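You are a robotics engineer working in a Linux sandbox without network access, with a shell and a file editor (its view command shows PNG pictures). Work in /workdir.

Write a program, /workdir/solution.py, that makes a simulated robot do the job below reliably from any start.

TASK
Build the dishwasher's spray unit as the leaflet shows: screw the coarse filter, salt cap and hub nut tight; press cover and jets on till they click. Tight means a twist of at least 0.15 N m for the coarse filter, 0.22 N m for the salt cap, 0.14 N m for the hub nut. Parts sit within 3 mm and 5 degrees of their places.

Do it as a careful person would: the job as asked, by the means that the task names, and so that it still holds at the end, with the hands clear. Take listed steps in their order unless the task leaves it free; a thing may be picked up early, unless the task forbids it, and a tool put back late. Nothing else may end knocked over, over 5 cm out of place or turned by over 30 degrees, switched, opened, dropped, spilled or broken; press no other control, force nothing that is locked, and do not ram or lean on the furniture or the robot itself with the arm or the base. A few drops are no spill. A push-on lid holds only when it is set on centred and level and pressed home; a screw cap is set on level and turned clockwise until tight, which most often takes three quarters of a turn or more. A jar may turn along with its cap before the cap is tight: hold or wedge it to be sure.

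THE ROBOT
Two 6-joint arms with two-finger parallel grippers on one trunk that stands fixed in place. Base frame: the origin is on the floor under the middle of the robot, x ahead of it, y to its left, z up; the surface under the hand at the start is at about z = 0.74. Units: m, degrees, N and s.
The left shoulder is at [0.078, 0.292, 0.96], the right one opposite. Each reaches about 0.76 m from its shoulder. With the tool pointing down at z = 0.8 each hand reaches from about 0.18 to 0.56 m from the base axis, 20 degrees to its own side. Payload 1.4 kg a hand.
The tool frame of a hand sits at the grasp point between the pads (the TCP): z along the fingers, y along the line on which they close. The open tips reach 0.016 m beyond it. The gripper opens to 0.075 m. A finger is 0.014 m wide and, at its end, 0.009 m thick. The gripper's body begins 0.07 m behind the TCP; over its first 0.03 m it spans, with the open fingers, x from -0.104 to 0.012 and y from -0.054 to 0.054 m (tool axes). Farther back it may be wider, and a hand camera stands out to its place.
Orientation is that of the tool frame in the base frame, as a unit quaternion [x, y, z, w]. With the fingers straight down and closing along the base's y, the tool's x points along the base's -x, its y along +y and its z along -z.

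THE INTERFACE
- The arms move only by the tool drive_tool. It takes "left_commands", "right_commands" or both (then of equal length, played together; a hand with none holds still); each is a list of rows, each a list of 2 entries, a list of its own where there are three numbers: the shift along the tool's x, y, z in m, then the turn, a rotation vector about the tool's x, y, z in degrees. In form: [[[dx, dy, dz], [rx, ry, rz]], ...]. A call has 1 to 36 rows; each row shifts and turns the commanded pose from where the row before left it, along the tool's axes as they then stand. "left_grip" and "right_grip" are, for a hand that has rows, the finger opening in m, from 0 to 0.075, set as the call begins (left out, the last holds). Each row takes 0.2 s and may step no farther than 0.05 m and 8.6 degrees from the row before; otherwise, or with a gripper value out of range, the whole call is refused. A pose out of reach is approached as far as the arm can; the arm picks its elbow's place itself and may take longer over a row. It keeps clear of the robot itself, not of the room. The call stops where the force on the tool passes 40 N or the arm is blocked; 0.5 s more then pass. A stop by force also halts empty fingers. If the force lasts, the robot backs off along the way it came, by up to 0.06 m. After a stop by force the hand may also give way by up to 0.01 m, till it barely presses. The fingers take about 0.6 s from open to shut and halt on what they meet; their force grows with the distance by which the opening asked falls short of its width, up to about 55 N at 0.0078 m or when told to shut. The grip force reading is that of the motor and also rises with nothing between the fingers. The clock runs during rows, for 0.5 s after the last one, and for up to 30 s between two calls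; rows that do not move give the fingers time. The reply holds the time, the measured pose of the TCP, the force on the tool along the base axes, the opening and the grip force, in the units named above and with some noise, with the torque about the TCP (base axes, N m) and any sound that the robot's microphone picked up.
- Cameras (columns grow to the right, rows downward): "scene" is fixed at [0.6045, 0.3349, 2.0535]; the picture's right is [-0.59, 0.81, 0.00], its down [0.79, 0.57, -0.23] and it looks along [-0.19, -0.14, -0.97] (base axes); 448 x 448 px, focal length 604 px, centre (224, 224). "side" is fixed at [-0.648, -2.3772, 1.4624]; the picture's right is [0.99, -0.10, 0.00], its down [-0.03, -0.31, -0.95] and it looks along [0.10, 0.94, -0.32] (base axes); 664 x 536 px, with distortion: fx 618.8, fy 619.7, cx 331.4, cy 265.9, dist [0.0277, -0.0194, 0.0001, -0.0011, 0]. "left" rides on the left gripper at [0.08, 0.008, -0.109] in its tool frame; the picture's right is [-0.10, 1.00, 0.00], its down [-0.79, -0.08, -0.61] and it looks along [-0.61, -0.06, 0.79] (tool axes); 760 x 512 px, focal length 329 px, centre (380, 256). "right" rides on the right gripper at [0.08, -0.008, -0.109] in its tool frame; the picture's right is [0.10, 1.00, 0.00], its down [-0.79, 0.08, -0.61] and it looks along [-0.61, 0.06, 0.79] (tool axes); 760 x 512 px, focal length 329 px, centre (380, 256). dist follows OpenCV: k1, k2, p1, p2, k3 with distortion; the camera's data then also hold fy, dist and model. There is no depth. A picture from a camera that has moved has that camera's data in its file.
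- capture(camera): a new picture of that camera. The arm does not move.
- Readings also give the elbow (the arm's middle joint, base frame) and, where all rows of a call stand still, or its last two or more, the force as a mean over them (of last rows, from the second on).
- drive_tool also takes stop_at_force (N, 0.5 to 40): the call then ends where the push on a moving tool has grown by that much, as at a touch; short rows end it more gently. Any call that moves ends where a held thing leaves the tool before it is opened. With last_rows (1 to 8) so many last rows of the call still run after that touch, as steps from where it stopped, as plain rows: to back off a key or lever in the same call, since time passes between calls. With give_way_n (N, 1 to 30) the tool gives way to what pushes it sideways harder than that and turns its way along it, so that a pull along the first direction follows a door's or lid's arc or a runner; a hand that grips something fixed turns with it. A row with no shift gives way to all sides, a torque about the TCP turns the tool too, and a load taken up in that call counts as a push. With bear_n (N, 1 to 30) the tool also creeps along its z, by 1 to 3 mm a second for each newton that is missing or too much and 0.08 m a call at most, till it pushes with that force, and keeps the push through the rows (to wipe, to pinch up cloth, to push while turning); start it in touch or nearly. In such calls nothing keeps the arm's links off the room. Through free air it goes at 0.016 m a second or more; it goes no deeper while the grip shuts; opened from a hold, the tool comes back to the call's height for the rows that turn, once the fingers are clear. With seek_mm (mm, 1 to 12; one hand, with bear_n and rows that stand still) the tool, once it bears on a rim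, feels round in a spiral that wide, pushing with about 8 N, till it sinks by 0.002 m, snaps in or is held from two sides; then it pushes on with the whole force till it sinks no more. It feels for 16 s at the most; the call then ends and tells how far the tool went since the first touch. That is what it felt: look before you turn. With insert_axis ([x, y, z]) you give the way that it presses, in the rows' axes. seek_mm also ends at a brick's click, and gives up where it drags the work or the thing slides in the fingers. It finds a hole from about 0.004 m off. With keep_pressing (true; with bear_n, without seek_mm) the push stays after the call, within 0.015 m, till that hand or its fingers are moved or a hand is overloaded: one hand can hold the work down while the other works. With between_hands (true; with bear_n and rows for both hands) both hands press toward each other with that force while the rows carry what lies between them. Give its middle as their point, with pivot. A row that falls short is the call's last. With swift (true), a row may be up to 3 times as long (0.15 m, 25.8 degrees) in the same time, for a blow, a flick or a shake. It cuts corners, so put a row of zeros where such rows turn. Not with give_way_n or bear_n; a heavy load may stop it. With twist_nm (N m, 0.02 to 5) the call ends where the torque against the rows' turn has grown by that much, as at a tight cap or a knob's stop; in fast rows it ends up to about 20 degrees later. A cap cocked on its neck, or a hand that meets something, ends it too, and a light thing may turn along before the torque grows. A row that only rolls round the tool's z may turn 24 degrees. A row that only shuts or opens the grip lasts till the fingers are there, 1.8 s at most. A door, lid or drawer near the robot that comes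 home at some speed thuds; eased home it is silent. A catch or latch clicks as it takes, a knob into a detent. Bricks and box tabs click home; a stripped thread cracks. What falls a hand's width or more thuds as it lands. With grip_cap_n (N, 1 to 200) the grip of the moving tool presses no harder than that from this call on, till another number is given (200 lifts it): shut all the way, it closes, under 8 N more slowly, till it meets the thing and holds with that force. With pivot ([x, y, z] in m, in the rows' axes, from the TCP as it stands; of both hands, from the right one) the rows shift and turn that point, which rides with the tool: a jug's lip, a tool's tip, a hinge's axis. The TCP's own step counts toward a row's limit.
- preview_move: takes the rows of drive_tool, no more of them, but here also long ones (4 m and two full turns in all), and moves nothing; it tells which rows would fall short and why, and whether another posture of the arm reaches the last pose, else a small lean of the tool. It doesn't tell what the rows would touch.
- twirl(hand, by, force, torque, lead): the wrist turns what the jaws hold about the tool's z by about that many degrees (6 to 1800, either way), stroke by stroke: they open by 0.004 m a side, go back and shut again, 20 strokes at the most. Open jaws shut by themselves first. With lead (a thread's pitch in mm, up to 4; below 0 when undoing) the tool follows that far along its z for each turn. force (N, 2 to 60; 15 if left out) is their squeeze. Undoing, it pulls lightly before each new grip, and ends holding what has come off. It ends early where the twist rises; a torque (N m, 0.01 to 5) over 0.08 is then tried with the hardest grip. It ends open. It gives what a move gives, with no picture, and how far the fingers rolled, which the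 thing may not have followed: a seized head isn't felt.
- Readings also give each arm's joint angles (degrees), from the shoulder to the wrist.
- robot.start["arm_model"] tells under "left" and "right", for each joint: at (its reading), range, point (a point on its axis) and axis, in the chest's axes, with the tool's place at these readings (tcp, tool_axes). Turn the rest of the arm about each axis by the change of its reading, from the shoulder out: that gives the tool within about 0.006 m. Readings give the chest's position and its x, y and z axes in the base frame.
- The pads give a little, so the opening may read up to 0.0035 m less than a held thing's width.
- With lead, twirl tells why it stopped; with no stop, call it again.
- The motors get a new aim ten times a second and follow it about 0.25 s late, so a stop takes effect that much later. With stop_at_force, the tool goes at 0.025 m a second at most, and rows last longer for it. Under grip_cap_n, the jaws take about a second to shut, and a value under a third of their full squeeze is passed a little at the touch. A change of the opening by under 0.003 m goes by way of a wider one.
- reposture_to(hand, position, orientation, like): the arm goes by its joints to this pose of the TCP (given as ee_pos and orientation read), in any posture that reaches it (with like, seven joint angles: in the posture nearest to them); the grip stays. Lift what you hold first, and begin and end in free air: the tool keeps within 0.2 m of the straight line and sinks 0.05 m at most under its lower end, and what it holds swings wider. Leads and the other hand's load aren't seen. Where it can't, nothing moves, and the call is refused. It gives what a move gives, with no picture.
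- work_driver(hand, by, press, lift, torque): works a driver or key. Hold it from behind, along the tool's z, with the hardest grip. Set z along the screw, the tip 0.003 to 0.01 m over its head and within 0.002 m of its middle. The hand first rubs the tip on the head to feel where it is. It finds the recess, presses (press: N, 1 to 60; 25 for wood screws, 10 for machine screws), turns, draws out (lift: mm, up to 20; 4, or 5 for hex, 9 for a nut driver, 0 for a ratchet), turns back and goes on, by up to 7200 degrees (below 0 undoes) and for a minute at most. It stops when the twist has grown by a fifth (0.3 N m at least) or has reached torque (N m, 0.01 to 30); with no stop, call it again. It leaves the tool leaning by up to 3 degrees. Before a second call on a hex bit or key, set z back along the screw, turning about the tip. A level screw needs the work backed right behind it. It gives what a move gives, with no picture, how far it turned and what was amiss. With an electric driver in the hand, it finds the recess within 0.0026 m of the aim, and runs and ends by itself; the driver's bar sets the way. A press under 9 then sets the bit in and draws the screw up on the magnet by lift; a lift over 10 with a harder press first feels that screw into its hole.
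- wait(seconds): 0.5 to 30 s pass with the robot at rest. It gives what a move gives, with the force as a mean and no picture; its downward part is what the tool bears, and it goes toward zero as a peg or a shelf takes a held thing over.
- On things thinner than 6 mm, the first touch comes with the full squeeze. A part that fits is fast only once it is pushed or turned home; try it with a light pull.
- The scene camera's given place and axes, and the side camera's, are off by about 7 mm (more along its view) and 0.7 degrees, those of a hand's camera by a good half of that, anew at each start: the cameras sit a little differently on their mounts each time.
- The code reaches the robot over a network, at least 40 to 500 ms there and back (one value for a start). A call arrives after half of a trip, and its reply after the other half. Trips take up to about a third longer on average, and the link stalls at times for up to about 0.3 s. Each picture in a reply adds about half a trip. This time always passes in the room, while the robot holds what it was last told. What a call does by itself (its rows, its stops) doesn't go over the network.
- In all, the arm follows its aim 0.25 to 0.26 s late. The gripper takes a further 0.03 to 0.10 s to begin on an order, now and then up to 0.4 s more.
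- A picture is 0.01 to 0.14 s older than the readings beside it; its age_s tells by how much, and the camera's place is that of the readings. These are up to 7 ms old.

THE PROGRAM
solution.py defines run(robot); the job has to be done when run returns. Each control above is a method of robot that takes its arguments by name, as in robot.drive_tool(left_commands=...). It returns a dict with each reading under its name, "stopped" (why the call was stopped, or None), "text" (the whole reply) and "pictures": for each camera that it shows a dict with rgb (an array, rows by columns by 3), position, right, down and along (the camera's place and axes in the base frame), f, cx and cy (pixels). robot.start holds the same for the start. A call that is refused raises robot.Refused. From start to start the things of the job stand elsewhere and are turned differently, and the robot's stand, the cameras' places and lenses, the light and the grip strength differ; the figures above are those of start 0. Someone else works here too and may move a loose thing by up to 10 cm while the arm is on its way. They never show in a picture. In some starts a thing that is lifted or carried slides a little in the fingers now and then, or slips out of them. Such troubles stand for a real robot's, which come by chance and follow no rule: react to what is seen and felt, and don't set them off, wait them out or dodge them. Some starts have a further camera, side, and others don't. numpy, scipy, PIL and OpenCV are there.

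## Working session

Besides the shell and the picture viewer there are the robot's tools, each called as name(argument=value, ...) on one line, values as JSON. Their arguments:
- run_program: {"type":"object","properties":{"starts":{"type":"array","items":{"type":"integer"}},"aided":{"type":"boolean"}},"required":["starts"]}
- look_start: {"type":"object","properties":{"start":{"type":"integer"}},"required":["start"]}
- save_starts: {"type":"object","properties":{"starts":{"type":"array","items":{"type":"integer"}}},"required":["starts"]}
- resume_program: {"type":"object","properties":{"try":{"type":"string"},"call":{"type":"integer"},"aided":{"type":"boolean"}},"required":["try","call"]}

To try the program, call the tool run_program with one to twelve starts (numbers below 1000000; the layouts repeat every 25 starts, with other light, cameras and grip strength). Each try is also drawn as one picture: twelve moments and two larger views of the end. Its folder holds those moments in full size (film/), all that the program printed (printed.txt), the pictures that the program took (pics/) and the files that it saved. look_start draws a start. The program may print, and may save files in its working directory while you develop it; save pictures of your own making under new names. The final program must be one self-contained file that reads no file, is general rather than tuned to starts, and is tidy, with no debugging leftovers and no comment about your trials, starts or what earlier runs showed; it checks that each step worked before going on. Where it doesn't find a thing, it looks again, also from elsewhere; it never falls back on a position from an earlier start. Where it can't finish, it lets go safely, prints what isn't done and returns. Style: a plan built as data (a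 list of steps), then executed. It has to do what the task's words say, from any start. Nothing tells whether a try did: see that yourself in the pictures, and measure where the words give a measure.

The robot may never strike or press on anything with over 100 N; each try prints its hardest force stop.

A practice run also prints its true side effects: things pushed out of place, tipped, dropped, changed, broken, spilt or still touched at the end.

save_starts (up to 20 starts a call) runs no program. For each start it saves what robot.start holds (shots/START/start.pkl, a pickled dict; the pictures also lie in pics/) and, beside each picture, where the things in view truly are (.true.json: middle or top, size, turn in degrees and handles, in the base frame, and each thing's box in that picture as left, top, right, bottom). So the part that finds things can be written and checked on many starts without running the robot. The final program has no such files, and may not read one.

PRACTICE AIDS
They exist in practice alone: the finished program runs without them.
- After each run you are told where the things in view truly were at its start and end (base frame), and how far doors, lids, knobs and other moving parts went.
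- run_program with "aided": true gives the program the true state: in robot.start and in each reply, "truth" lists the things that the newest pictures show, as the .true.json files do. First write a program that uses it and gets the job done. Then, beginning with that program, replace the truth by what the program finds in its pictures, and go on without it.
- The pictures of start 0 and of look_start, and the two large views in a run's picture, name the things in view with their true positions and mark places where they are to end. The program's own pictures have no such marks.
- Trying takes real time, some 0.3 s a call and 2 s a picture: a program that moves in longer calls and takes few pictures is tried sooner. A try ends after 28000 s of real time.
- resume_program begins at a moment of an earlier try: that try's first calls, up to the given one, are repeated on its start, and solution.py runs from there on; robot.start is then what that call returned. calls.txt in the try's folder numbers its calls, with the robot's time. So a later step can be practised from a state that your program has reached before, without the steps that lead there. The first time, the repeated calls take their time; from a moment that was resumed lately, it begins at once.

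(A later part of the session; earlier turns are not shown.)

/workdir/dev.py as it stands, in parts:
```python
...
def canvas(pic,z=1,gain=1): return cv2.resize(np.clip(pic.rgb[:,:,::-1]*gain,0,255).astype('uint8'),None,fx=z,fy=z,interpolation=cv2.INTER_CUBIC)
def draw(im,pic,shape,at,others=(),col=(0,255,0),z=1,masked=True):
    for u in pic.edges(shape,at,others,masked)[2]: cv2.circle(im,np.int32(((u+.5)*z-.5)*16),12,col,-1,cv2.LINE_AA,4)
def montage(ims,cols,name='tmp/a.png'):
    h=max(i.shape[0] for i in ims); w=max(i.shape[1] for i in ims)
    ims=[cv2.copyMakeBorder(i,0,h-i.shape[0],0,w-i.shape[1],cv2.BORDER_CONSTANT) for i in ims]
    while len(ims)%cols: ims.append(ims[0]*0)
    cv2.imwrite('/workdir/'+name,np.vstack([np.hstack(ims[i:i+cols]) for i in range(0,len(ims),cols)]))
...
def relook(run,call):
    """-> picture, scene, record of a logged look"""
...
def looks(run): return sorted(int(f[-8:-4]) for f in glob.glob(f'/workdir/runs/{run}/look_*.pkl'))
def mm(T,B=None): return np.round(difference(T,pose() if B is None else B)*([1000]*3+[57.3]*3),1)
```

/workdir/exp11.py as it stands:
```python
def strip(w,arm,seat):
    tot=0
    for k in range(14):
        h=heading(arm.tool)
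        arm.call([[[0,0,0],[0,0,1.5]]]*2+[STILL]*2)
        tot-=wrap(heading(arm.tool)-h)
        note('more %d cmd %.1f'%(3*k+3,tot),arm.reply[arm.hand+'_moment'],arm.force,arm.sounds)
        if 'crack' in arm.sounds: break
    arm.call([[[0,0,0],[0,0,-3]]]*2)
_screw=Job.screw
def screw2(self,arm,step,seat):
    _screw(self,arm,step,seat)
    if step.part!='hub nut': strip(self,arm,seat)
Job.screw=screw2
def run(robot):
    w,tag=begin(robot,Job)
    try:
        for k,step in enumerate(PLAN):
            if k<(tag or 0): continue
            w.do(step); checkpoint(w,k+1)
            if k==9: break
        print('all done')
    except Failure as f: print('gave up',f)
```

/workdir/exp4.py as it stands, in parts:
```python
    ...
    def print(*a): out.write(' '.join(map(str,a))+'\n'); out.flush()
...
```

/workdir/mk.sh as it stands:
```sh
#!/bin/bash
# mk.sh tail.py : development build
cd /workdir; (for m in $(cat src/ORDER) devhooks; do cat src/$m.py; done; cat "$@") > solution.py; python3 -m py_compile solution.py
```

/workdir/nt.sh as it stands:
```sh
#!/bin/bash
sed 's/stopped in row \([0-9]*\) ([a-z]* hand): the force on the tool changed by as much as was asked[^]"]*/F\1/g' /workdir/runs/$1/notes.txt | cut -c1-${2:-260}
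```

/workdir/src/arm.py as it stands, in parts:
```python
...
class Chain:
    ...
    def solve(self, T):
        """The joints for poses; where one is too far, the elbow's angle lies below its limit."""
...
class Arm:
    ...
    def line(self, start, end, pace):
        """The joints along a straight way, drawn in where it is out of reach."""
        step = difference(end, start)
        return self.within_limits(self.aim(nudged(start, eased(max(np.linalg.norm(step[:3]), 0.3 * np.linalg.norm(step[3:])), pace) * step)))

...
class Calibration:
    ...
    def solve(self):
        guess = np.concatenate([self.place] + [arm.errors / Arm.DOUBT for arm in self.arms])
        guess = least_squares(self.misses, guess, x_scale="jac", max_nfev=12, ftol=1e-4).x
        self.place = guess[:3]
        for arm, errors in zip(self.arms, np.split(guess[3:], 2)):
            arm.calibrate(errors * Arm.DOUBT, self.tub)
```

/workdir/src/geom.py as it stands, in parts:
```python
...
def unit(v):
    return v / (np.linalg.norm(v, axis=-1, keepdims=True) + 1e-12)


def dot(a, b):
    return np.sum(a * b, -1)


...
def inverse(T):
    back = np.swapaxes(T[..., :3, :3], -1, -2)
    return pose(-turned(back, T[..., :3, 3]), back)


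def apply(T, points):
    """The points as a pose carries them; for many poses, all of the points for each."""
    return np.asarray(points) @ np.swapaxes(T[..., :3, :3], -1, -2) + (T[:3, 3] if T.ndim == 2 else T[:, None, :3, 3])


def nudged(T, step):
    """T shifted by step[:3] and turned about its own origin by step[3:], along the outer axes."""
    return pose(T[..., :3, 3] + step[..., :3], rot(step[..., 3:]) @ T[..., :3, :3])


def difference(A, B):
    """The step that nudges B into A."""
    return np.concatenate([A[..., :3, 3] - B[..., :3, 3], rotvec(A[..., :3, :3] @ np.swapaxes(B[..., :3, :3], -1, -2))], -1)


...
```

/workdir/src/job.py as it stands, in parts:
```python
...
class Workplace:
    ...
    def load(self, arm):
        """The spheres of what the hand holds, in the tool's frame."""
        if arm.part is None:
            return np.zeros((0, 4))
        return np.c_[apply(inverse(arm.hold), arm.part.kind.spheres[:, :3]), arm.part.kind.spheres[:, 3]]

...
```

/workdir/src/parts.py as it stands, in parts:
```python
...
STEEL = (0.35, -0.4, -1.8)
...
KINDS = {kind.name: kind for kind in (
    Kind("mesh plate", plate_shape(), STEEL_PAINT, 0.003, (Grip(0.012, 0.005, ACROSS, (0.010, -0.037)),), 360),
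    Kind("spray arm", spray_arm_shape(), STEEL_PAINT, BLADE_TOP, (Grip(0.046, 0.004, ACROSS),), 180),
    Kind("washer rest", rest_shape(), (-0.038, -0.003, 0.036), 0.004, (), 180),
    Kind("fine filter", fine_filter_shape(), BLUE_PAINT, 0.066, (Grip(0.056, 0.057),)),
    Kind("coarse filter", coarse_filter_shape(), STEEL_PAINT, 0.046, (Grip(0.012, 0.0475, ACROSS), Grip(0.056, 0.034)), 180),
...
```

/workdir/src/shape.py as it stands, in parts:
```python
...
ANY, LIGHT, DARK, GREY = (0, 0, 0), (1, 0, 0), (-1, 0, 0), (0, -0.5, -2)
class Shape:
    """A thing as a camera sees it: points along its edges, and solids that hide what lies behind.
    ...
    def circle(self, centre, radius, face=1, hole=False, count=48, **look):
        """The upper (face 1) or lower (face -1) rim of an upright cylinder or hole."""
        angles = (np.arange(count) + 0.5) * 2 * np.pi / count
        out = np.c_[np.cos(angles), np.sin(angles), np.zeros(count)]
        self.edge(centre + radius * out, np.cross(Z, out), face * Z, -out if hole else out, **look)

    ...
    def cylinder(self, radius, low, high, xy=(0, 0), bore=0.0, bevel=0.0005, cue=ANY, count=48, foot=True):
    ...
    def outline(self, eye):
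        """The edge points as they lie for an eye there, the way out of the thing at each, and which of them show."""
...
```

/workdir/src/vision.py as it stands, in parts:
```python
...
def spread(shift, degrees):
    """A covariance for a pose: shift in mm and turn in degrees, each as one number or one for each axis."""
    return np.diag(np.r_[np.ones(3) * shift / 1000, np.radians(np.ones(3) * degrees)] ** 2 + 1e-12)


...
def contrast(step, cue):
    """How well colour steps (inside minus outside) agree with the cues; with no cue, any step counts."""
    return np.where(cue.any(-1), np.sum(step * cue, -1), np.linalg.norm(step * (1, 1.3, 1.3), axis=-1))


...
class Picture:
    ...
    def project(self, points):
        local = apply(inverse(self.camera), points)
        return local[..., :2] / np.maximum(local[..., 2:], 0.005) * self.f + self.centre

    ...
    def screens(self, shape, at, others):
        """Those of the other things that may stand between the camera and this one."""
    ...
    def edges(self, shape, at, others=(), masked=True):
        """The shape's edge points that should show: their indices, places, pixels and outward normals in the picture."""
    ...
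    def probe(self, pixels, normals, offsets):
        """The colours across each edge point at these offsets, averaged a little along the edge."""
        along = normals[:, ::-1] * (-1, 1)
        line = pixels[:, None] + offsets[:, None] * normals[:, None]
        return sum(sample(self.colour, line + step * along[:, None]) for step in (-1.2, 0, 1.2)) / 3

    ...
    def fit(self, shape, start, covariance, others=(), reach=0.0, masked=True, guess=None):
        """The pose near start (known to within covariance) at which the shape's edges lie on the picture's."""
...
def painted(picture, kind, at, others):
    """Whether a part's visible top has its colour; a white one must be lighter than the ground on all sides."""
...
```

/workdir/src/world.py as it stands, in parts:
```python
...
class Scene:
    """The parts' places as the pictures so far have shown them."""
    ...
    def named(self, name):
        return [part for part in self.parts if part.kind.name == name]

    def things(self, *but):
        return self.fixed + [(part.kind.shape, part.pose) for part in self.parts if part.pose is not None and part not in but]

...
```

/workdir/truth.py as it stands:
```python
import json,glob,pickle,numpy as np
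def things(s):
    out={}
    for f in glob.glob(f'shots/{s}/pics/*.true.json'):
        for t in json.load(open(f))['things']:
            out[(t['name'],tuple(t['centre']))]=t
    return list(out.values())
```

resume_program(try="025_start7", call=189)

```text
start 7: the program ran to its end; ended at 1252 s after 440 calls; force stops 0; side effects: sp plate is still touched; picture: runs/026_start7/film.png
truly, at the start (base frame, m): drain valve middle [0.546, -0.075, 0.751], turned -20.0 degrees; mesh plate middle [0.389, 0.328, 0.749], turned -102.0 degrees; fine filter middle [0.629, -0.019, 0.773], turned 4.0 degrees; salt seal middle [0.48, -0.118, 0.756], turned -90.0 degrees; bearing washer middle [0.48, -0.192, 0.757], turned -90.0 degrees; spray arm middle [0.581, 0.282, 0.749], turned -100.0 degrees; pump cover middle [0.542, 0.005, 0.748], turned 175.0 degrees; coarse filter middle [0.332, -0.112, 0.768], turned 176.0 degrees; salt cap middle [0.583, -0.271, 0.75], turned -34.0 degrees; hub nut middle [0.314, -0.195, 0.749], turned 26.0 degrees; orange jet middle [0.377, -0.171, 0.748], turned -4.0 degrees; orange jet middle [0.554, -0.133, 0.748], turned -116.0 degrees; white jet middle [0.648, -0.128, 0.746], turned -159.0 degrees; white jet middle [0.415, -0.06, 0.746], turned -141.0 degrees; crumb catcher middle [0.36, -0.325, 0.765], turned -90.0 degrees; washer rest middle [0.48, -0.15, 0.747], turned -90.0 degrees
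truly, at the end (base frame, m): drain valve middle [0.377, 0.126, 0.801], turned -37.0 degrees; mesh plate middle [0.305, -0.082, 0.928], turned 145.0 degrees; fine filter middle [0.629, -0.019, 0.773], turned 4.0 degrees; salt seal middle [0.48, -0.118, 0.756], turned -90.0 degrees; bearing washer middle [0.48, -0.192, 0.757], turned -90.0 degrees; pump cover middle [0.38, 0.127, 0.813], turned -141.0 degrees; coarse filter middle [0.348, -0.095, 0.768], turned -140.0 degrees; salt cap middle [0.583, -0.271, 0.75], turned -34.0 degrees; hub nut middle [0.314, -0.195, 0.749], turned 26.0 degrees; orange jet middle [0.377, -0.171, 0.748], turned -4.0 degrees; orange jet middle [0.554, -0.133, 0.748], turned -116.0 degrees; white jet middle [0.648, -0.128, 0.746], turned -159.0 degrees; white jet middle [0.415, -0.06, 0.746], turned -141.0 degrees; washer rest middle [0.48, -0.15, 0.747], turned -90.0 degrees; crumb catcher middle [0.36, -0.325, 0.765], turned -90.0 degrees; trap bottom middle [0.36, -0.415, 0.768], turned -78.0 degrees
gave up coarse filter: it is not where it was
```

```bash
cd /workdir; sed -i 's/^        for k,step in enumerate(PLAN):/        if tag is None: w.survey(w.scene.parts,w.calibrate()); checkpoint(w,0)\n        for k,step in enumerate(PLAN):/; s/            if k==9: break/            if k==10: break/' exp11.py; ./mk.sh exp11.py
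```

```text
(no output)
```

run_program(starts=[7,15])

```text
start 7: the program ran to its end; ended at 946 s after 487 calls; force stops 1, the hardest at 40 N; side effects: none; picture: runs/027_start7/film.png
truly, at the start (base frame, m): drain valve middle [0.546, -0.075, 0.751], turned -20.0 degrees; mesh plate middle [0.389, 0.328, 0.749], turned -102.0 degrees; fine filter middle [0.629, -0.019, 0.773], turned 4.0 degrees; salt seal middle [0.48, -0.118, 0.756], turned -90.0 degrees; bearing washer middle [0.48, -0.192, 0.757], turned -90.0 degrees; spray arm middle [0.581, 0.282, 0.749], turned -100.0 degrees; pump cover middle [0.542, 0.005, 0.748], turned 175.0 degrees; coarse filter middle [0.332, -0.112, 0.768], turned 176.0 degrees; salt cap middle [0.583, -0.271, 0.75], turned -34.0 degrees; hub nut middle [0.314, -0.195, 0.749], turned 26.0 degrees; orange jet middle [0.377, -0.171, 0.748], turned -4.0 degrees; orange jet middle [0.554, -0.133, 0.748], turned -116.0 degrees; white jet middle [0.648, -0.128, 0.746], turned -159.0 degrees; white jet middle [0.415, -0.06, 0.746], turned -141.0 degrees; crumb catcher middle [0.36, -0.325, 0.765], turned -90.0 degrees; washer rest middle [0.48, -0.15, 0.747], turned -90.0 degrees
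truly, at the end (base frame, m): drain valve middle [0.374, 0.125, 0.792], turned -9.0 degrees; mesh plate middle [0.41, 0.135, 0.824], turned -90.0 degrees; fine filter middle [0.411, 0.18, 0.793], turned 11.0 degrees; salt seal middle [0.41, 0.008, 0.817], turned 129.0 degrees; bearing washer middle [0.41, 0.085, 0.841], turned -80.0 degrees; spray arm middle [0.581, 0.282, 0.749], turned -100.0 degrees; pump cover middle [0.374, 0.125, 0.803], turned -156.0 degrees; coarse filter middle [0.41, 0.18, 0.814], turned -23.0 degrees; salt cap middle [0.41, 0.007, 0.83], turned -77.0 degrees; hub nut middle [0.314, -0.195, 0.749], turned 26.0 degrees; orange jet middle [0.377, -0.171, 0.748], turned -4.0 degrees; orange jet middle [0.554, -0.133, 0.748], turned -116.0 degrees; white jet middle [0.648, -0.128, 0.746], turned -159.0 degrees; white jet middle [0.415, -0.06, 0.746], turned -141.0 degrees; leaflet middle [0.786, 0.088, 0.873], turned -91.0 degrees; trap bottom middle [0.36, -0.415, 0.768], turned -78.0 degrees
gave up spray arm: it is not where it was

start 15: the program ran to its end; ended at 1101 s after 525 calls; force stops 0; side effects: none; picture: runs/027_start15/film.png
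truly, at the start (base frame, m): drain valve middle [0.311, -0.047, 0.751], turned 142.0 degrees; mesh plate middle [0.389, 0.33, 0.749], turned -100.0 degrees; fine filter middle [0.536, 0.007, 0.773], turned 128.0 degrees; salt seal middle [0.406, -0.124, 0.756], turned -97.0 degrees; bearing washer middle [0.397, -0.197, 0.757], turned -97.0 degrees; spray arm middle [0.602, 0.298, 0.749], turned 111.0 degrees; pump cover middle [0.613, 0.066, 0.748], turned 4.0 degrees; coarse filter middle [0.532, -0.112, 0.768], turned 28.0 degrees; salt cap middle [0.587, -0.276, 0.75], turned -132.0 degrees; hub nut middle [0.323, -0.23, 0.749], turned -61.0 degrees; orange jet middle [0.448, -0.055, 0.748], turned -4.0 degrees; orange jet middle [0.325, -0.157, 0.748], turned -33.0 degrees; white jet middle [0.499, -0.276, 0.746], turned -166.0 degrees; white jet middle [0.372, -0.281, 0.746], turned -82.0 degrees; crumb catcher middle [0.36, -0.325, 0.765], turned -90.0 degrees; washer rest middle [0.402, -0.156, 0.747], turned -97.0 degrees
truly, at the end (base frame, m): mesh plate middle [0.411, 0.134, 0.824], turned -90.0 degrees; fine filter middle [0.41, 0.18, 0.793], turned 156.0 degrees; salt seal middle [0.41, 0.007, 0.817], turned 147.0 degrees; bearing washer middle [0.41, 0.085, 0.841], turned 143.0 degrees; spray arm middle [0.602, 0.298, 0.749], turned 111.0 degrees; pump cover middle [0.374, 0.125, 0.803], turned 1.0 degrees; coarse filter middle [0.41, 0.18, 0.814], turned -23.0 degrees; salt cap middle [0.41, 0.007, 0.83], turned -155.0 degrees; hub nut middle [0.323, -0.23, 0.749], turned -61.0 degrees; orange jet middle [0.448, -0.055, 0.748], turned -4.0 degrees; orange jet middle [0.325, -0.157, 0.748], turned -33.0 degrees; white jet middle [0.372,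 -0.281, 0.746], turned -82.0 degrees; leaflet middle [0.795, 0.113, 0.873], turned -91.0 degrees; trap bottom middle [0.36, -0.415, 0.768], turned -78.0 degrees; crumb catcher middle [0.36, -0.325, 0.765], turned -90.0 degrees; trap body middle [0.468, -0.375, 0.779], turned 80.0 degrees
gave up spray arm: it is not where it was
```

```bash
cd /workdir; for r in 027_start7 027_start15; do ./nt.sh $r 150 | grep "turned\|more\|regrip\|=====.*\(cap\|coarse\)" | cut -c1-130; done
```

```text
[216 416s] ===== coarse filter False 4.4 right [ -78.  -198.     0.    -0.     0.   175.8] [ -60. -180.    0.   -0.   -0. -140.]
[236 454s] ===== coarse filter True 3.2 left [ -59.7 -181.4   -0.    -0.    -0.  -140.1] [   0.    95.    48.5   -0.    -0.  -100.
[269 515s] turned 169 False False [-0.2 -2.3  3.3] [2.1, -0.5, 2.2] [0.16, 0.09, 0.07] []
[270 516s] turned 195 False False [-0.7 -2.3  2.8] [1.5, -0.8, 3.4] [-0.1, -0.09, 0.05] []
[278 532s] regripped 0.011 [ -0.8  -0.2   3.   -0.1   0.1 -15. ]
[279 537s] turned 277 False True [-0.5 -1.4  2.2] [1.6, 0.3, -0.7] [-0.08, 0.12, -0.12] []
[280 539s] turned 278 True True [-0.7 -1.9  2.1] [0.4, 0.3, 0.3] [-0.01, -0.01, 0.08] []
[281 540s] more 3 cmd 0.6 [0.1, 0.02, 0.34] [-1.0, -0.5, -0.2] []
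[282 542s] more 6 cmd 2.4 [0.07, -0.05, 0.5] [-1.2, -0.2, -0.4] []
[283 543s] more 9 cmd 4.4 [0.08, -0.04, 0.61] [0.4, -1.2, -0.6] []
[284 545s] more 12 cmd 6.9 [0.03, 0.0, 0.82] [-2.1, 0.8, -0.1] []
[285 546s] more 15 cmd 9.9 [0.05, -0.05, 0.7] [0.1, -0.1, 0.7] []
[286 547s] more 18 cmd 12.6 [0.06, -0.1, 0.75] [1.6, -0.8, 0.6] []
[287 549s] more 21 cmd 15.6 [0.06, -0.1, 0.77] [-0.2, -1.5, 0.2] []
[288 551s] more 24 cmd 18.4 [0.04, -0.08, 0.8] [-0.1, -1.0, 0.2] []
[289 552s] more 27 cmd 20.8 [0.02, -0.14, 0.93] [-0.1, -2.4, -0.5] []
[290 554s] more 30 cmd 23.1 [0.02, 0.05, 0.97] [0.3, -1.5, -0.2] []
[291 555s] more 33 cmd 25.7 [0.02, -0.09, 1.0] [0.0, -1.4, 0.7] []
[292 557s] more 36 cmd 28.5 [0.03, -0.05, 1.12] [1.3, -1.2, 0.7] []
[293 558s] more 39 cmd 30.9 [0.08, -0.17, 1.21] [1.0, -1.5, 0.6] []
[294 559s] more 42 cmd 33.3 [0.02, -0.19, 1.26] [-0.3, -0.7, 0.7] []
[335 623s] ===== salt cap True 5.2 right [ 173.1 -359.1    0.    -0.    -0.   120. ] [  0. -78.  83.   0.   0.  90.]
[355 668s] turned 150 False False [ 0.5 -0.8  6. ] [0.6, 0.6, 2.3] [0.04, -0.21, 0.07] []
[365 697s] regripped 0.0507 [ 0.7  0.   5.8 -0.   0.1  0.3]
[366 704s] turned 300 False False [ 1.1 -2.2  5. ] [7.4, 4.1, 2.4] [-0.33, 0.5, 0.07] []
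[373 716s] regripped 0.0504 [-0.4 -0.1  6.1  0.1  0.2  0.3]
[374 726s] turned 450 False False [ 0.8 -1.7  4.4] [-3.4, -1.7, 2.8] [-0.17, -0.18, 0.04] []
[380 737s] regripped 0.0514 [-0.3  1.   5.3  0.3 -0.   0.6]
[381 746s] turned 600 False False [ 2.1 -3.4  3.7] [-3.6, -1.8, 0.1] [0.08, -0.46, 0.07] []
[395 764s] regripped 0.0506 [1.2 0.8 5.7 0.4 0.1 0.3]
[396 770s] turned 744 False True [ 1.7 -3.8  4.6] [-3.4, -1.5, 0.7] [-0.03, 0.12, -0.19] []
[400 780s] regripped 0.0509 [-0.3  0.   4.5 -0.  -0.   0.4]
[401 783s] turned 748 True True [-0.1 -1.1  4.1] [-3.8, -4.0, 0.2] [0.05, 0.21, -0.02] []
[402 784s] more 3 cmd 0.7 [0.08, -0.42, 0.36] [-7.3, -6.1, -0.2] []
[403 786s] more 6 cmd 2.1 [0.01, 0.43, 0.51] [-0.3, -1.7, 1.7] []
[404 787s] more 9 cmd 4.5 [-0.03, 0.42, 0.57] [0.1, 0.2, 0.2] []
[405 788s] more 12 cmd 8.0 [-0.05, -0.06, 0.56] [-1.4, -1.7, -0.4] []
[406 790s] more 15 cmd 12.0 [0.05, -0.11, 0.43] [-1.9, -2.6, -0.1] []
[407 791s] more 18 cmd 13.1 [-0.03, 0.46, 0.66] [3.9, 1.7, 1.8] []
[408 793s] more 21 cmd 15.3 [-0.01, 0.05, 0.78] [-1.3, -2.0, 0.0] []
[409 794s] more 24 cmd 17.1 [-0.02, 0.26, 0.93] [2.0, 0.2, 1.1] []
[410 796s] more 27 cmd 19.4 [-0.08, 0.11, 1.06] [-1.4, -2.5, 0.6] []
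[411 797s] more 30 cmd 22.6 [-0.12, -0.04, 1.05] [-0.7, -0.6, 0.8] []
[412 798s] more 33 cmd 26.7 [0.0, 0.23, 0.86] [2.8, 0.8, 1.4] []
[413 800s] more 36 cmd 29.4 [0.35, -0.48, 1.07] [-2.4, -3.2, 0.3] []
[414 801s] more 39 cmd 29.5 [0.19, -0.09, 1.54] [2.0, 1.6, 0.0] []
[415 802s] more 42 cmd 29.7 [0.23, -0.23, 1.9] [-0.4, -0.7, 0.0] []
[208 430s] ===== coarse filter False 8.5 right [ 122.3 -198.2    0.    -0.     0.    27.3] [ -80. -160.    0.    0.    0.   40.]
[242 486s] ===== coarse filter True 3.1 left [ -81.7 -160.1    0.     0.     0.    40.3] [   0.    95.    48.5   -0.    -0.  -100.
[274 557s] turned 169 False False [-0.2 -2.2  3. ] [3.2, -0.6, 1.8] [-0.06, 0.08, 0.05] []
[275 559s] turned 195 False False [ 0.  -1.9  2.5] [1.0, -0.6, 2.5] [-0.04, -0.16, 0.04] []
[285 578s] regripped 0.0109 [ -0.3   1.3   3.1   0.1   0.4 -14.9]
[286 584s] turned 276 False True [ 0.5 -1.5  2.2] [0.2, 1.1, 0.5] [-0.07, 0.01, -0.03] []
[287 587s] turned 278 True True [ 0.4 -1.8  2.1] [0.1, 0.0, -0.6] [-0.05, 0.04, 0.04] []
[288 588s] more 3 cmd 0.7 [0.02, -0.03, 0.3] [-0.4, -0.6, 0.7] []
[289 590s] more 6 cmd 2.5 [0.04, -0.01, 0.41] [-1.4, -0.4, 0.3] []
[290 592s] more 9 cmd 4.7 [0.03, -0.09, 0.56] [-1.8, 0.9, 0.0] []
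[291 593s] more 12 cmd 7.2 [0.04, -0.04, 0.66] [0.5, -1.0, 0.3] []
[292 594s] more 15 cmd 9.6 [0.04, 0.02, 0.66] [0.0, -1.0, -1.0] []
[293 596s] more 18 cmd 12.5 [0.03, -0.08, 0.74] [-0.3, -0.6, 0.3] []
[294 597s] more 21 cmd 15.6 [0.04, -0.11, 0.81] [1.7, -0.8, 0.9] []
[295 599s] more 24 cmd 18.2 [0.01, -0.06, 0.82] [0.7, -1.1, 1.0] []
[296 601s] more 27 cmd 20.8 [0.02, -0.12, 0.84] [-0.2, -1.4, -0.3] []
[297 603s] more 30 cmd 23.2 [0.04, -0.08, 0.93] [-0.1, -1.2, 0.0] []
[298 604s] more 33 cmd 25.9 [0.01, -0.08, 0.98] [1.3, -1.0, 0.2] []
[299 606s] more 36 cmd 28.1 [-0.04, -0.1, 1.05] [1.4, -1.2, 1.1] []
[300 607s] more 39 cmd 31.1 [0.03, 0.07, 1.14] [2.4, -1.4, 0.9] []
[301 609s] more 42 cmd 33.3 [0.02, -0.09, 1.23] [0.1, -1.2, 1.0] []
[335 673s] ===== salt cap True 4.6 right [ 176.9 -363.7    0.    -0.     0.   110. ] [  0. -78.  83.   0.   0. 100.]
[369 735s] turned 149 False False [ 1.6 -1.7  5.8] [1.1, 1.1, 2.6] [-0.06, 0.05, 0.06] []
[374 746s] regripped 0.0508 [-0.4 -0.6  5.1  0.2  0.1  0. ]
[375 753s] turned 299 False False [ 1.9 -2.   3.8] [1.8, 0.9, 2.2] [-0.09, -0.02, 0.06] []
[389 772s] regripped 0.0509 [ 0.6  0.6  3.3  0.2 -0.1  0. ]
[390 779s] turned 448 False False [ 2.7 -2.9  2.2] [1.4, -0.4, 2.2] [0.38, -0.49, 0.07] []
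[396 791s] regripped 0.0503 [ 0.3 -0.3  4.   0.4  0.   0. ]
[397 799s] turned 597 False False [ 1.8 -1.7  2.5] [-1.3, -2.3, 0.9] [0.38, -0.61, 0.03] []
[404 811s] regripped 0.0513 [ 0.7  0.2  2.1  0.3 -0.2  0.2]
[405 822s] turned 727 False True [ 2.  -2.5  0.4] [-3.6, -1.2, 0.1] [0.15, -0.23, -0.12] []
[406 826s] turned 731 True True [ 2.6 -2.5  0.4] [-0.2, -0.6, 0.6] [0.33, -0.24, -0.06] []
[407 827s] more 3 cmd 0.7 [-0.1, 0.14, 0.38] [3.0, 0.6, 2.1] []
[408 828s] more 6 cmd 2.9 [0.25, -0.22, 0.46] [-0.3, -1.3, 0.4] []
[409 830s] more 9 cmd 5.3 [0.28, -0.24, 0.5] [2.0, -0.1, 0.0] []
[410 832s] more 12 cmd 9.2 [0.08, -0.08, 0.39] [0.8, 1.9, 0.2] []
[411 834s] more 15 cmd 13.3 [0.09, -0.03, 0.21] [-0.1, 0.4, 0.6] []
[412 835s] more 18 cmd 14.1 [0.3, -0.32, 0.51] [-0.5, -1.0, -0.1] []
[413 836s] more 21 cmd 16.2 [0.06, -0.09, 0.67] [1.0, 1.0, 0.6] []
[414 838s] more 24 cmd 18.9 [-0.18, 0.06, 0.81] [2.8, 1.7, -0.2] []
[415 839s] more 27 cmd 21.1 [0.05, -0.29, 0.91] [-1.0, -1.9, 0.0] []
[416 841s] more 30 cmd 23.6 [-0.3, 0.15, 1.05] [3.1, 4.1, -0.1] []
[417 842s] more 33 cmd 27.5 [-0.17, -0.02, 0.77] [1.3, 1.9, -1.2] []
[418 844s] more 36 cmd 33.0 [-0.15, 0.07, 0.38] [0.8, 2.0, 0.5] []
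[419 845s] more 39 cmd 36.0 [-0.29, 0.4, 0.47] [1.8, 2.9, 0.8] []
[420 847s] more 42 cmd 38.7 [-0.27, 0.44, 0.57] [3.0, 3.8, -0.9] []
```

```bash
cd /workdir; grep -n "force\b.*40\|passed\|stopped" runs/027_start7/calls.txt | grep -v "as much as" | head -5 | cut -c1-250; ./nt.sh 027_start7 150 | sed -n '/checkpoint 8/,$p' | head -8;  ./nt.sh 027_start15 150 | sed -n '/checkpoint 8/,$p' | head -5
cat > an15.py <<'EOF'
from dev import *
ims=[]
for run in ('027_start7','027_start15'):
    L=[l for l in open(f'runs/{run}/notes.txt') if 'FAILURE it is not' in l]; c=int(L[-5].split()[0][1:])
    pic,S,d=relook(run,c); p=S.named('spray arm')[0]; k=p.kind; at=p.pose
    others=pic.screens(k.shape,at,S.things(p)); whole=len(pic.edges(k.shape,at,masked=False)[0]); 
    print(whole,len(pic.edges(k.shape,at,others)[0]),unit(pic.camera[:3,3]-at[:3,3])[2])
    doubt=spread((8,8,1.5),(0,0,8)); fit=pic.fit(k.shape,at,doubt,others,reach=9); fit=pic.fit(k.shape,at,doubt,others,reach=3,guess=fit.pose); print(fit.share,fit.count,mm(fit.pose,at),painted(pic,k,fit.pose,others))
    im=canvas(pic,1); draw(im,pic,k.shape,fit.pose,others); ims.append(im)
montage(ims,2)
EOF
python3 an15.py
```

```text
[451 881s] checkpoint 8
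[451 881s] ===== spray arm True 2.6 left [167.9 197.8   0.   -0.   -0.   79.7] [  0.   0. 107.   0.   0.  90.]
[457 897s] look left tub 1.00 8 [ 1.2  0.  -2.7  0.  -0.1  0. ]
[457 897s] FAILURE it is not where it was
[462 905s] look left tub 0.71 5 [ 0.3 -0.  -0.3 -0.   0.  -0. ]
[462 905s] survey left []
[462 905s] ===== spray arm True 2.6 left [170.7 198.7   0.2  -0.   -0.   80.3] [  0.   0. 107.   0.   0.  90.]
[465 909s] look left tub 1.00 10 [ 1.4  0.  -2.9  0.  -0.1  0. ]
[457 916s] checkpoint 8
[457 916s] ===== spray arm True 5.3 left [193.  211.4   0.    0.   -0.  110.7] [  0.   0. 107.   0.   0. -90.]
[462 930s] look left tub 0.00 0 [0. 0. 0. 0. 0. 0.]
[462 930s] FAILURE it is not where it was
[467 945s] look left tub 0.60 12 [-1.2  0.4  0.2 -0.  -0.1 -0. ]
246 203 0.9163335163573796
0.6108374384236454 124 [ 4.8 -1.2 -0.3  0.   0.   0.3] True
244 194 0.9754907558643066
0.58 116 [-0.6  4.8  1.   0.   0.   0.3] True
```

View /workdir/tmp/a.png

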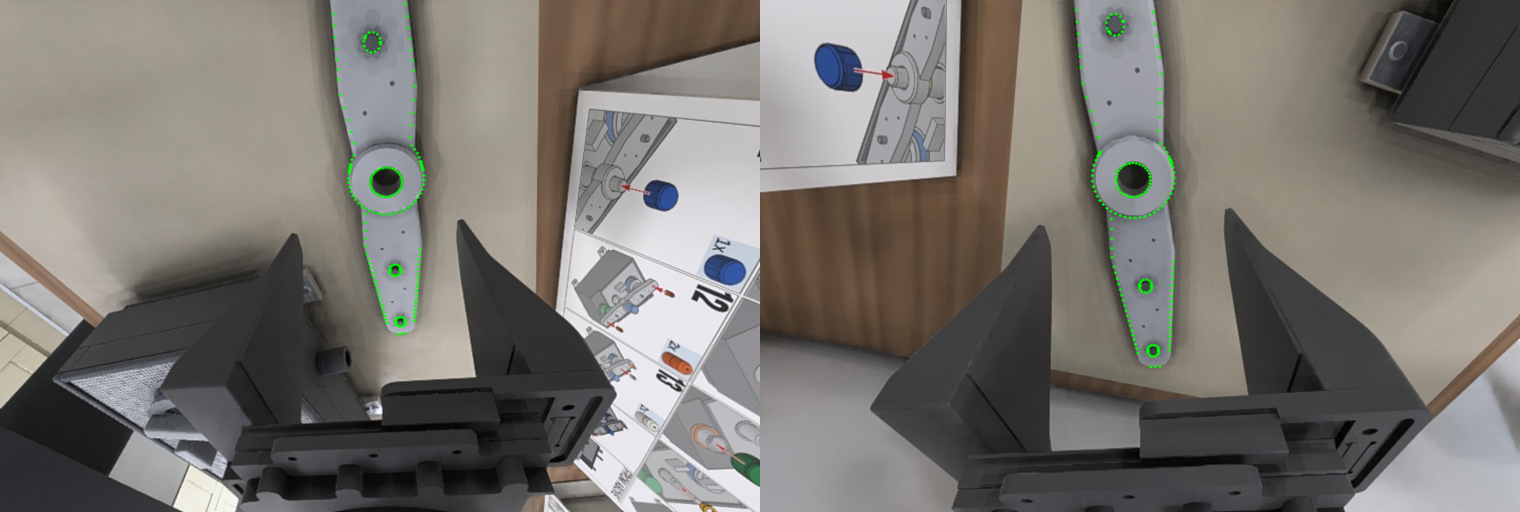

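```bash
cd /workdir; cat > an15.py <<'EOF'
from dev import *
ims=[]
for run,c,box in (('027_start7',457,(310,0,450,340)),('025_start7',421,(300,0,460,380)),('025_start7',432,(300,0,460,380))):
    pic,S,d=relook(run,c); p=S.named('spray arm')[0]; k=p.kind; at=p.pose if p.pose is not None else d['tool']@inverse(d['hold'])
    doubt=spread((8,8,1.5),(0.5,0.5,8)); fit=pic.fit(k.shape,at,doubt,reach=9); fit=pic.fit(k.shape,at,doubt,reach=3,guess=fit.pose); print(fit.share,fit.count,mm(fit.pose,at))
    z=4; im=canvas(pic,z); draw(im,pic,k.shape,fit.pose,z=z); ims.append(im[box[1]*z:box[3]*z,box[0]*z:box[2]*z])
montage(ims,3)
EOF
python3 an15.py
```

```text
0.6009852216748769 122 [ 4.8 -1.2 -0.5 -0.   0.1  0.3]
0.5474452554744526 75 [-0.1 -1.  -2.  -1.1  0.2  0. ]
0.594059405940594 120 [0.4 3.3 4.8 0.5 0.1 0.1]
```

View /workdir/tmp/a.png

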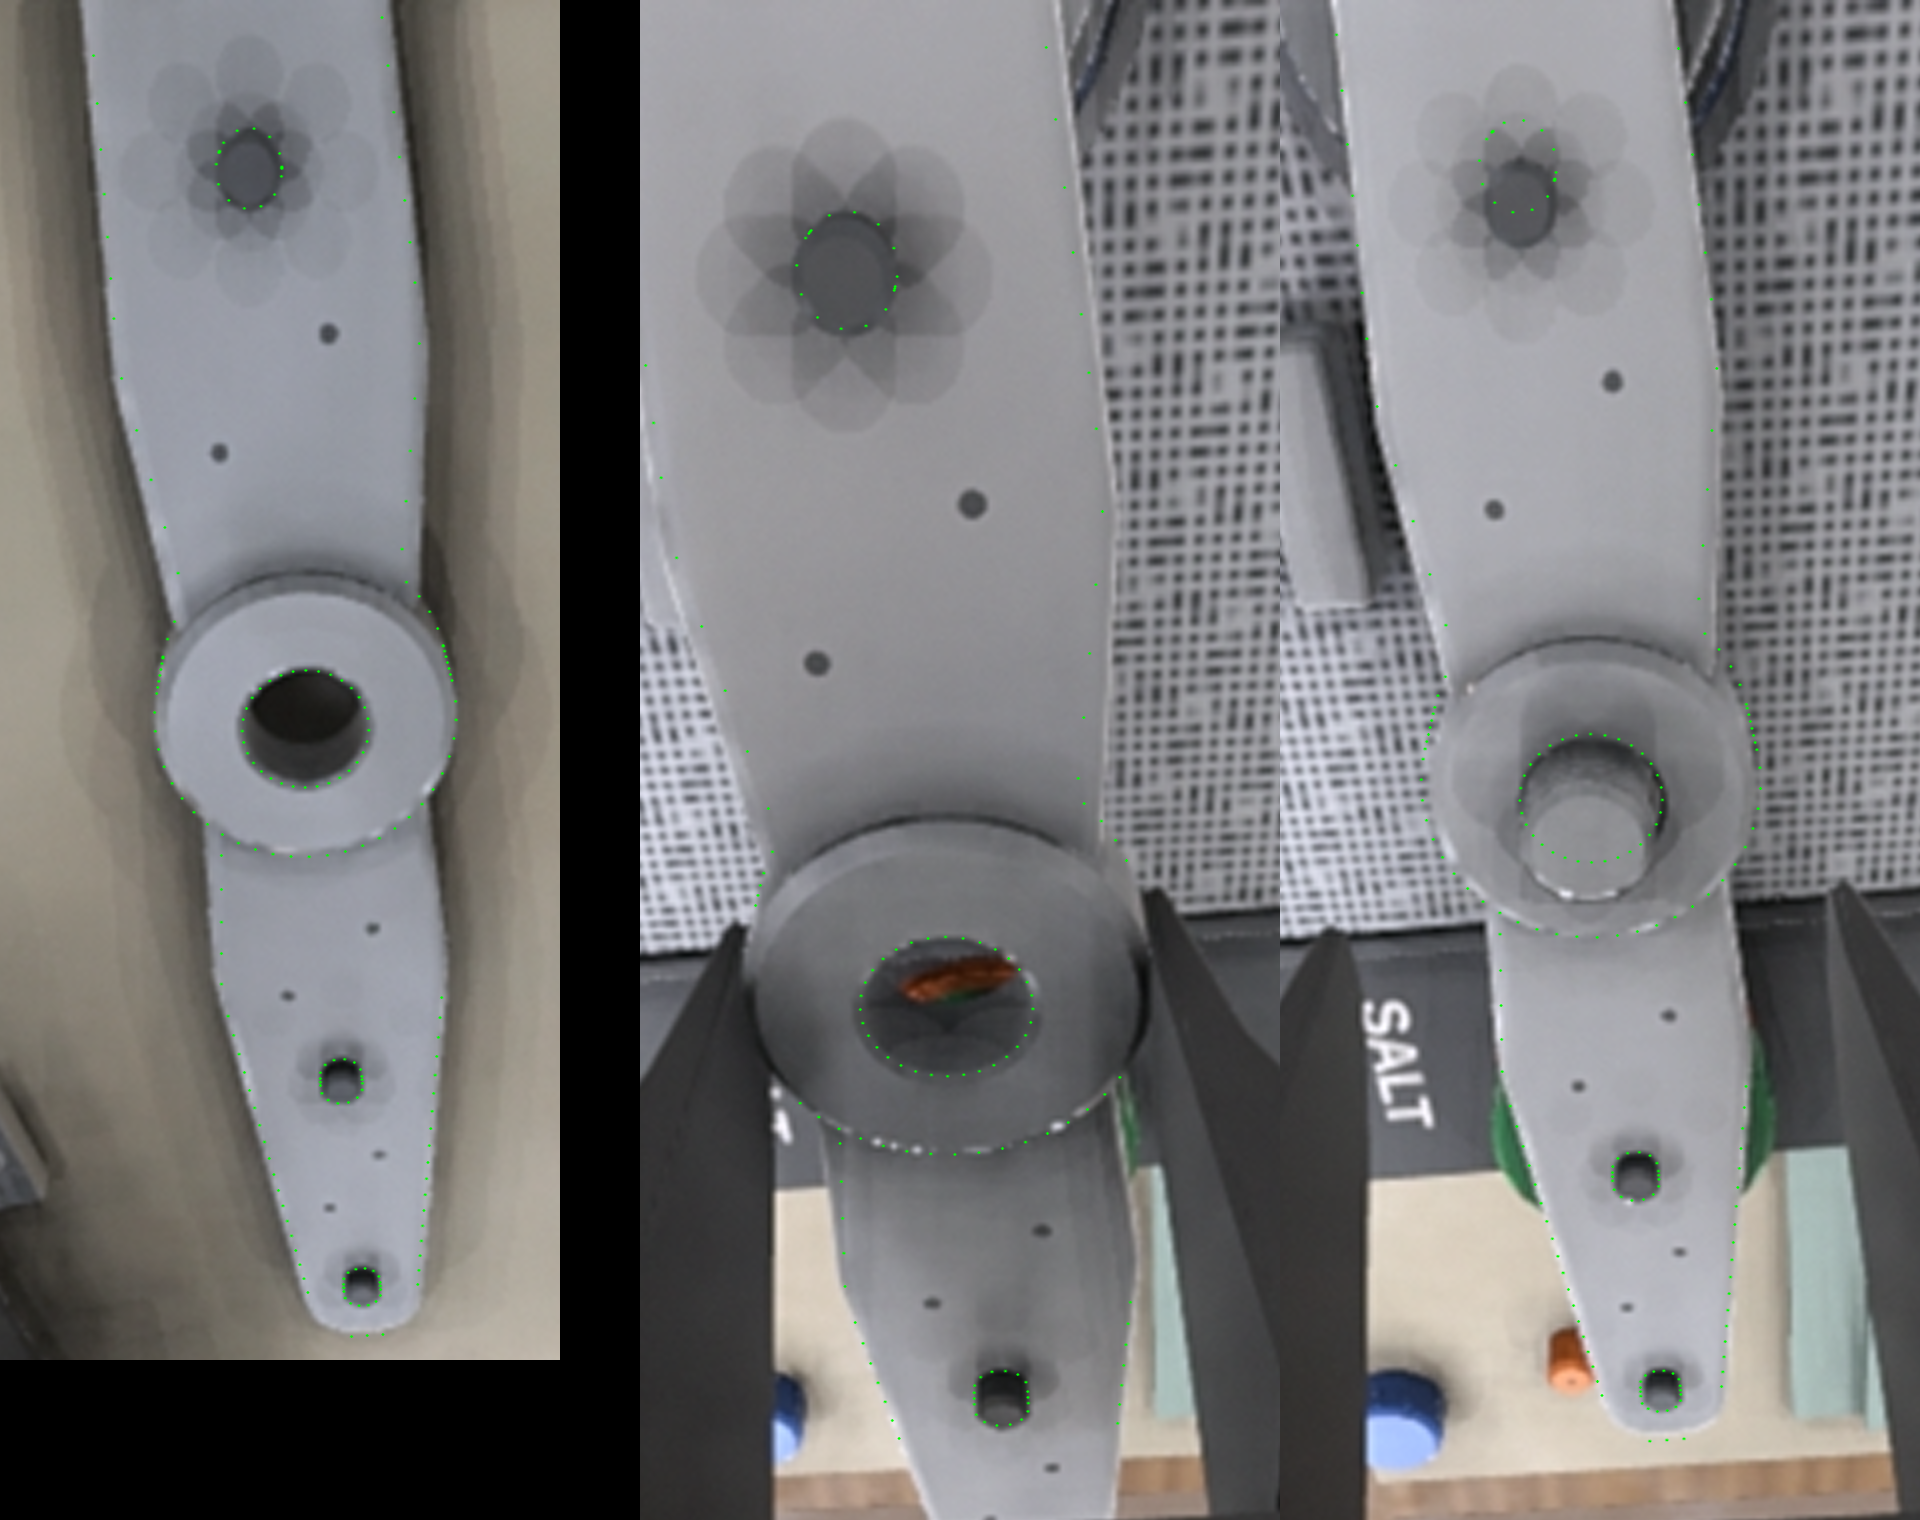

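```bash
cd /workdir; cat > refine.py <<'EOF'
from dev import *
def gather(name,runs,maxd=0.26,states=('loose','held','mounted')):
    out=[]
    for run in runs:
        for c in looks(run):
            d=pickle.load(open(f'runs/{run}/look_{c:04d}.pkl','rb')); S=Scene(inverse(d['tub']))
            for i,p in enumerate(S.parts):
                if p.kind.name!=name: continue
                at=d['poses'][i]; st='loose' if d['loose'][i] else 'mounted'
                if d['held']==i: at=d['camera']@inverse(d['mount'])@inverse(d['hold']); st='held'
                if at is None or st not in states or np.linalg.norm(at[:3,3]-d['camera'][:3,3])>maxd: continue
                try: pic,S2,_=relook(run,c)
                except KeyError: continue
                oth=S2.things(S2.parts[i])+([(S2.parts[d['held']].kind.shape,d['tool']@inverse(d['hold']))] if d['held'] not in (None,i) else [])
                whole=len(pic.edges(p.kind.shape,at,masked=False)[0])
                if len(pic.edges(p.kind.shape,at,oth)[0])<max(15,0.45*whole): continue
                doubt=spread((3,3,0.8),(0.3,0.3,3*bool(p.kind.period))) if st!='held' else spread((2,2,1),(0.7,0.7,1*bool(p.kind.period)))
                f=pic.fit(p.kind.shape,at,doubt,oth,reach=8)
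                if f.share<0.45: continue
                pic.rgb=pic.rgb.astype(np.float16)
                out.append(dict(pic=pic,start=at,at=f.pose,doubt=doubt,oth=pic.screens(p.kind.shape,at,oth),st=st,run=run,c=c))
    return out
def measure(pic,shape,at,oth,span):
    index,points,pixels,normals=pic.edges(shape,at,oth)
    offsets=np.arange(-span-1.5,span+1.6,0.5); colours=pic.probe(pixels,normals,offsets)
    s=contrast(colours[:,:-4]-colours[:,4:],shape.edges[index,None,14:]); b,m,a=s[:,:-2],s[:,1:-1],s[:,2:]
    peaks=np.where((m>=b)&(m>a),np.maximum(m,0),0); best=np.arange(len(index)),np.argmax(np.sqrt(peaks)*np.exp(-(offsets[3:-3]/span)**2),1)
    fine=0.25*(b[best]-a[best])/(b[best]-2*m[best]+a[best]-1e-6)
    return index,pixels,normals,offsets[3:-3][best[1]]+np.clip(fine,-.25,.25),np.clip((peaks[best]-4)/16,0,1)
def proj(pic,shape,at,index): return pic.project(apply(at,shape.outline(apply(inverse(at),pic.camera[:3,3]))[0][index]))
def refine(make,P,data,sig=3.0,spans=(6,5,4,4,3,3,2.5,2,2)):
    names=list(P); p0=np.array([P[n] for n in names],float); p=p0.copy(); n=len(p)
    mk=lambda p:make(**{k:v/1000 for k,v in zip(names,p)})
    for span in spans:
        shape=mk(p); alts=[mk(p+0.01*e) for e in np.eye(n)]; H=np.eye(n)/sig**2; g=(p0-p)/sig**2; keep=[]
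        for d in data:
            pic,at=d['pic'],d['at']; index,pix,nor,gap,clear=measure(pic,shape,at,d['oth'],span)
            Js=np.array([dot(proj(pic,a,at,index)-pix,nor)/0.01 if len(a.edges)==len(shape.edges) else 0*gap for a in alts]).T
            Jp=np.array([dot(proj(pic,shape,nudged(at,1e-6*e),index)-pix,nor)/1e-6 for e in np.eye(6)]).T
            w=clear/(1+(gap/(0.45*span))**2)**2/0.7**2; K=np.linalg.inv(d['doubt'])
            A=Jp.T@(w[:,None]*Jp)+K; B=Jp.T@(w[:,None]*Js); gp=Jp.T@(w*gap)-K@difference(at,d['start'])
            H+=Js.T@(w[:,None]*Js)-B.T@np.linalg.solve(A,B); g+=Js.T@(w*gap)-B.T@np.linalg.solve(A,gp); keep.append((A,B,gp))
        dp=np.linalg.solve(H,g); p+=dp
        for d,(A,B,gp) in zip(data,keep): d['at']=nudged(d['at'],np.linalg.solve(A,gp-B@dp))
    print({k:round(float(v),2) for k,v in zip(names,p)}); return mk(p)
def score(shape,data):
    r={}
    for d in data: r.setdefault(d['st'],[]).append(d['pic'].fit(shape,d['start'],d['doubt'],d['oth'],reach=8).share)
    print({k:(len(v),round(float(np.mean(v)),2),round(float(np.min(v)),2)) for k,v in r.items()})
RUNS=[r.split('/')[1] for r in sorted(glob.glob('runs/0[2-9]*')) if glob.glob(r+'/look_*') and not r.startswith('runs/026')]
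EOF
cat > an16.py <<'EOF'
from refine import *
def make(top=.014,peg=.018,pr=.0039,hub=.018,hr=.023,bore=.0096,x1=.052,y0=.016,y1=.020,y2=.0115,end=.150,p1=.130,p2=.072,low=.002,cue=STEEL):
    shape = Shape().cylinder(hr, 0, hub, bore=bore, bevel=0.002, cue=cue)
    shape.circle((0, 0, hub), bore, hole=True, crease=True, cue=LIGHT, count=32)
    for e in (1, -1):
        for px in (p1,p2):
            shape.cylinder(pr, top, peg, (e * px, 0), bevel=0.0003, cue=DARK, count=12)
        for side in (1, -1):
            corners = np.c_[np.transpose([(.022,x1,.140),(y0,y1,y2)]) * (e, side), [top] * 3]
            for a, b, count in zip(corners, corners[1:], (5, 18)):
                out = unit(np.cross(b - a, Z)) * -e * side
                shape.line(a, b, Z, out, count, bevel=0.001, cue=cue)
                shape.line(a*(1,1,0)+low*Z, b*(1,1,0)+low*Z, -Z, out, count, bevel=0.001, cue=cue)
        shape.line((e * end, -0.004, top), (e * end, 0.004, top), Z, e * X, 3, bevel=0.001, cue=cue)
    shape.boxes += [np.array([(-x, -y, 0.003), (x, y, top - 0.001)]) for x, y in ((0.148, 0.010), (0.105, 0.014), (0.075, 0.017))]
    return shape
data=gather('spray arm',RUNS,0.3); score(KINDS['spray arm'].shape,data)
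P=dict(top=13,peg=18,pr=3.9,hub=18,hr=23,bore=9.6,x1=52,y0=17,y1=21,y2=11.5,end=150,p1=130,p2=72,low=2)
s=refine(make,P,data); score(s,data)
import functools
for cue in (ANY,(0.6,-0.4,-1.5),LIGHT):
    s=refine(functools.partial(make,cue=cue),P,data); score(s,data)
EOF
time python3 an16.py
```

```text
Traceback (most recent call last):
  File "/workdir/an16.py", line 17, in <module>
    data=gather('spray arm',RUNS,0.3); score(KINDS['spray arm'].shape,data)
  File "/workdir/refine.py", line 14, in gather
    oth=S2.things(S2.parts[i])+([(S2.parts[d['held']].kind.shape,d['tool']@inverse(d['hold']))] if d['held'] not in (None,i) else [])
                                                                 ~^^^^^^^^
KeyError: 'tool'

real	0m1.420s
user	0m1.172s
sys	0m0.124s
```

```bash
cd /workdir; sed -i 's/try: pic,S2,_=relook(run,c)/try: pic,S2,d=relook(run,c)/' refine.py; time python3 an16.py
```

```text
{'loose': (26, 0.7, 0.61), 'held': (1, 0.55, 0.55), 'mounted': (4, 0.75, 0.6)}
{'top': 12.7, 'peg': 17.7, 'pr': 3.86, 'hub': 15.84, 'hr': 23.09, 'bore': 9.44, 'x1': 50.33, 'y0': 18.64, 'y1': 20.81, 'y2': 12.64, 'end': 149.32, 'p1': 130.35, 'p2': 72.13, 'low': 2.53}
{'loose': (26, 0.92, 0.76), 'held': (1, 0.79, 0.79), 'mounted': (4, 0.89, 0.86)}
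{'top': 12.89, 'peg': 17.94, 'pr': 3.85, 'hub': 16.02, 'hr': 23.03, 'bore': 9.43, 'x1': 50.34, 'y0': 18.61, 'y1': 20.78, 'y2': 12.6, 'end': 149.21, 'p1': 130.22, 'p2': 72.05, 'low': 2.84}
{'loose': (26, 0.92, 0.8), 'held': (1, 0.79, 0.79), 'mounted': (4, 0.95, 0.93)}
{'top': 12.72, 'peg': 17.73, 'pr': 3.86, 'hub': 15.83, 'hr': 23.06, 'bore': 9.44, 'x1': 50.35, 'y0': 18.64, 'y1': 20.81, 'y2': 12.64, 'end': 149.31, 'p1': 130.32, 'p2': 72.11, 'low': 2.61}
{'loose': (26, 0.92, 0.77), 'held': (1, 0.82, 0.82), 'mounted': (4, 0.92, 0.9)}
{'top': 12.99, 'peg': 17.96, 'pr': 3.86, 'hub': 15.99, 'hr': 23.02, 'bore': 9.43, 'x1': 50.34, 'y0': 18.61, 'y1': 20.77, 'y2': 12.6, 'end': 149.14, 'p1': 130.17, 'p2': 72.03, 'low': 2.88}
{'loose': (26, 0.91, 0.64), 'held': (1, 0.76, 0.76), 'mounted': (4, 0.89, 0.83)}
real	0m47.801s
user	0m46.926s
sys	0m0.532s
```

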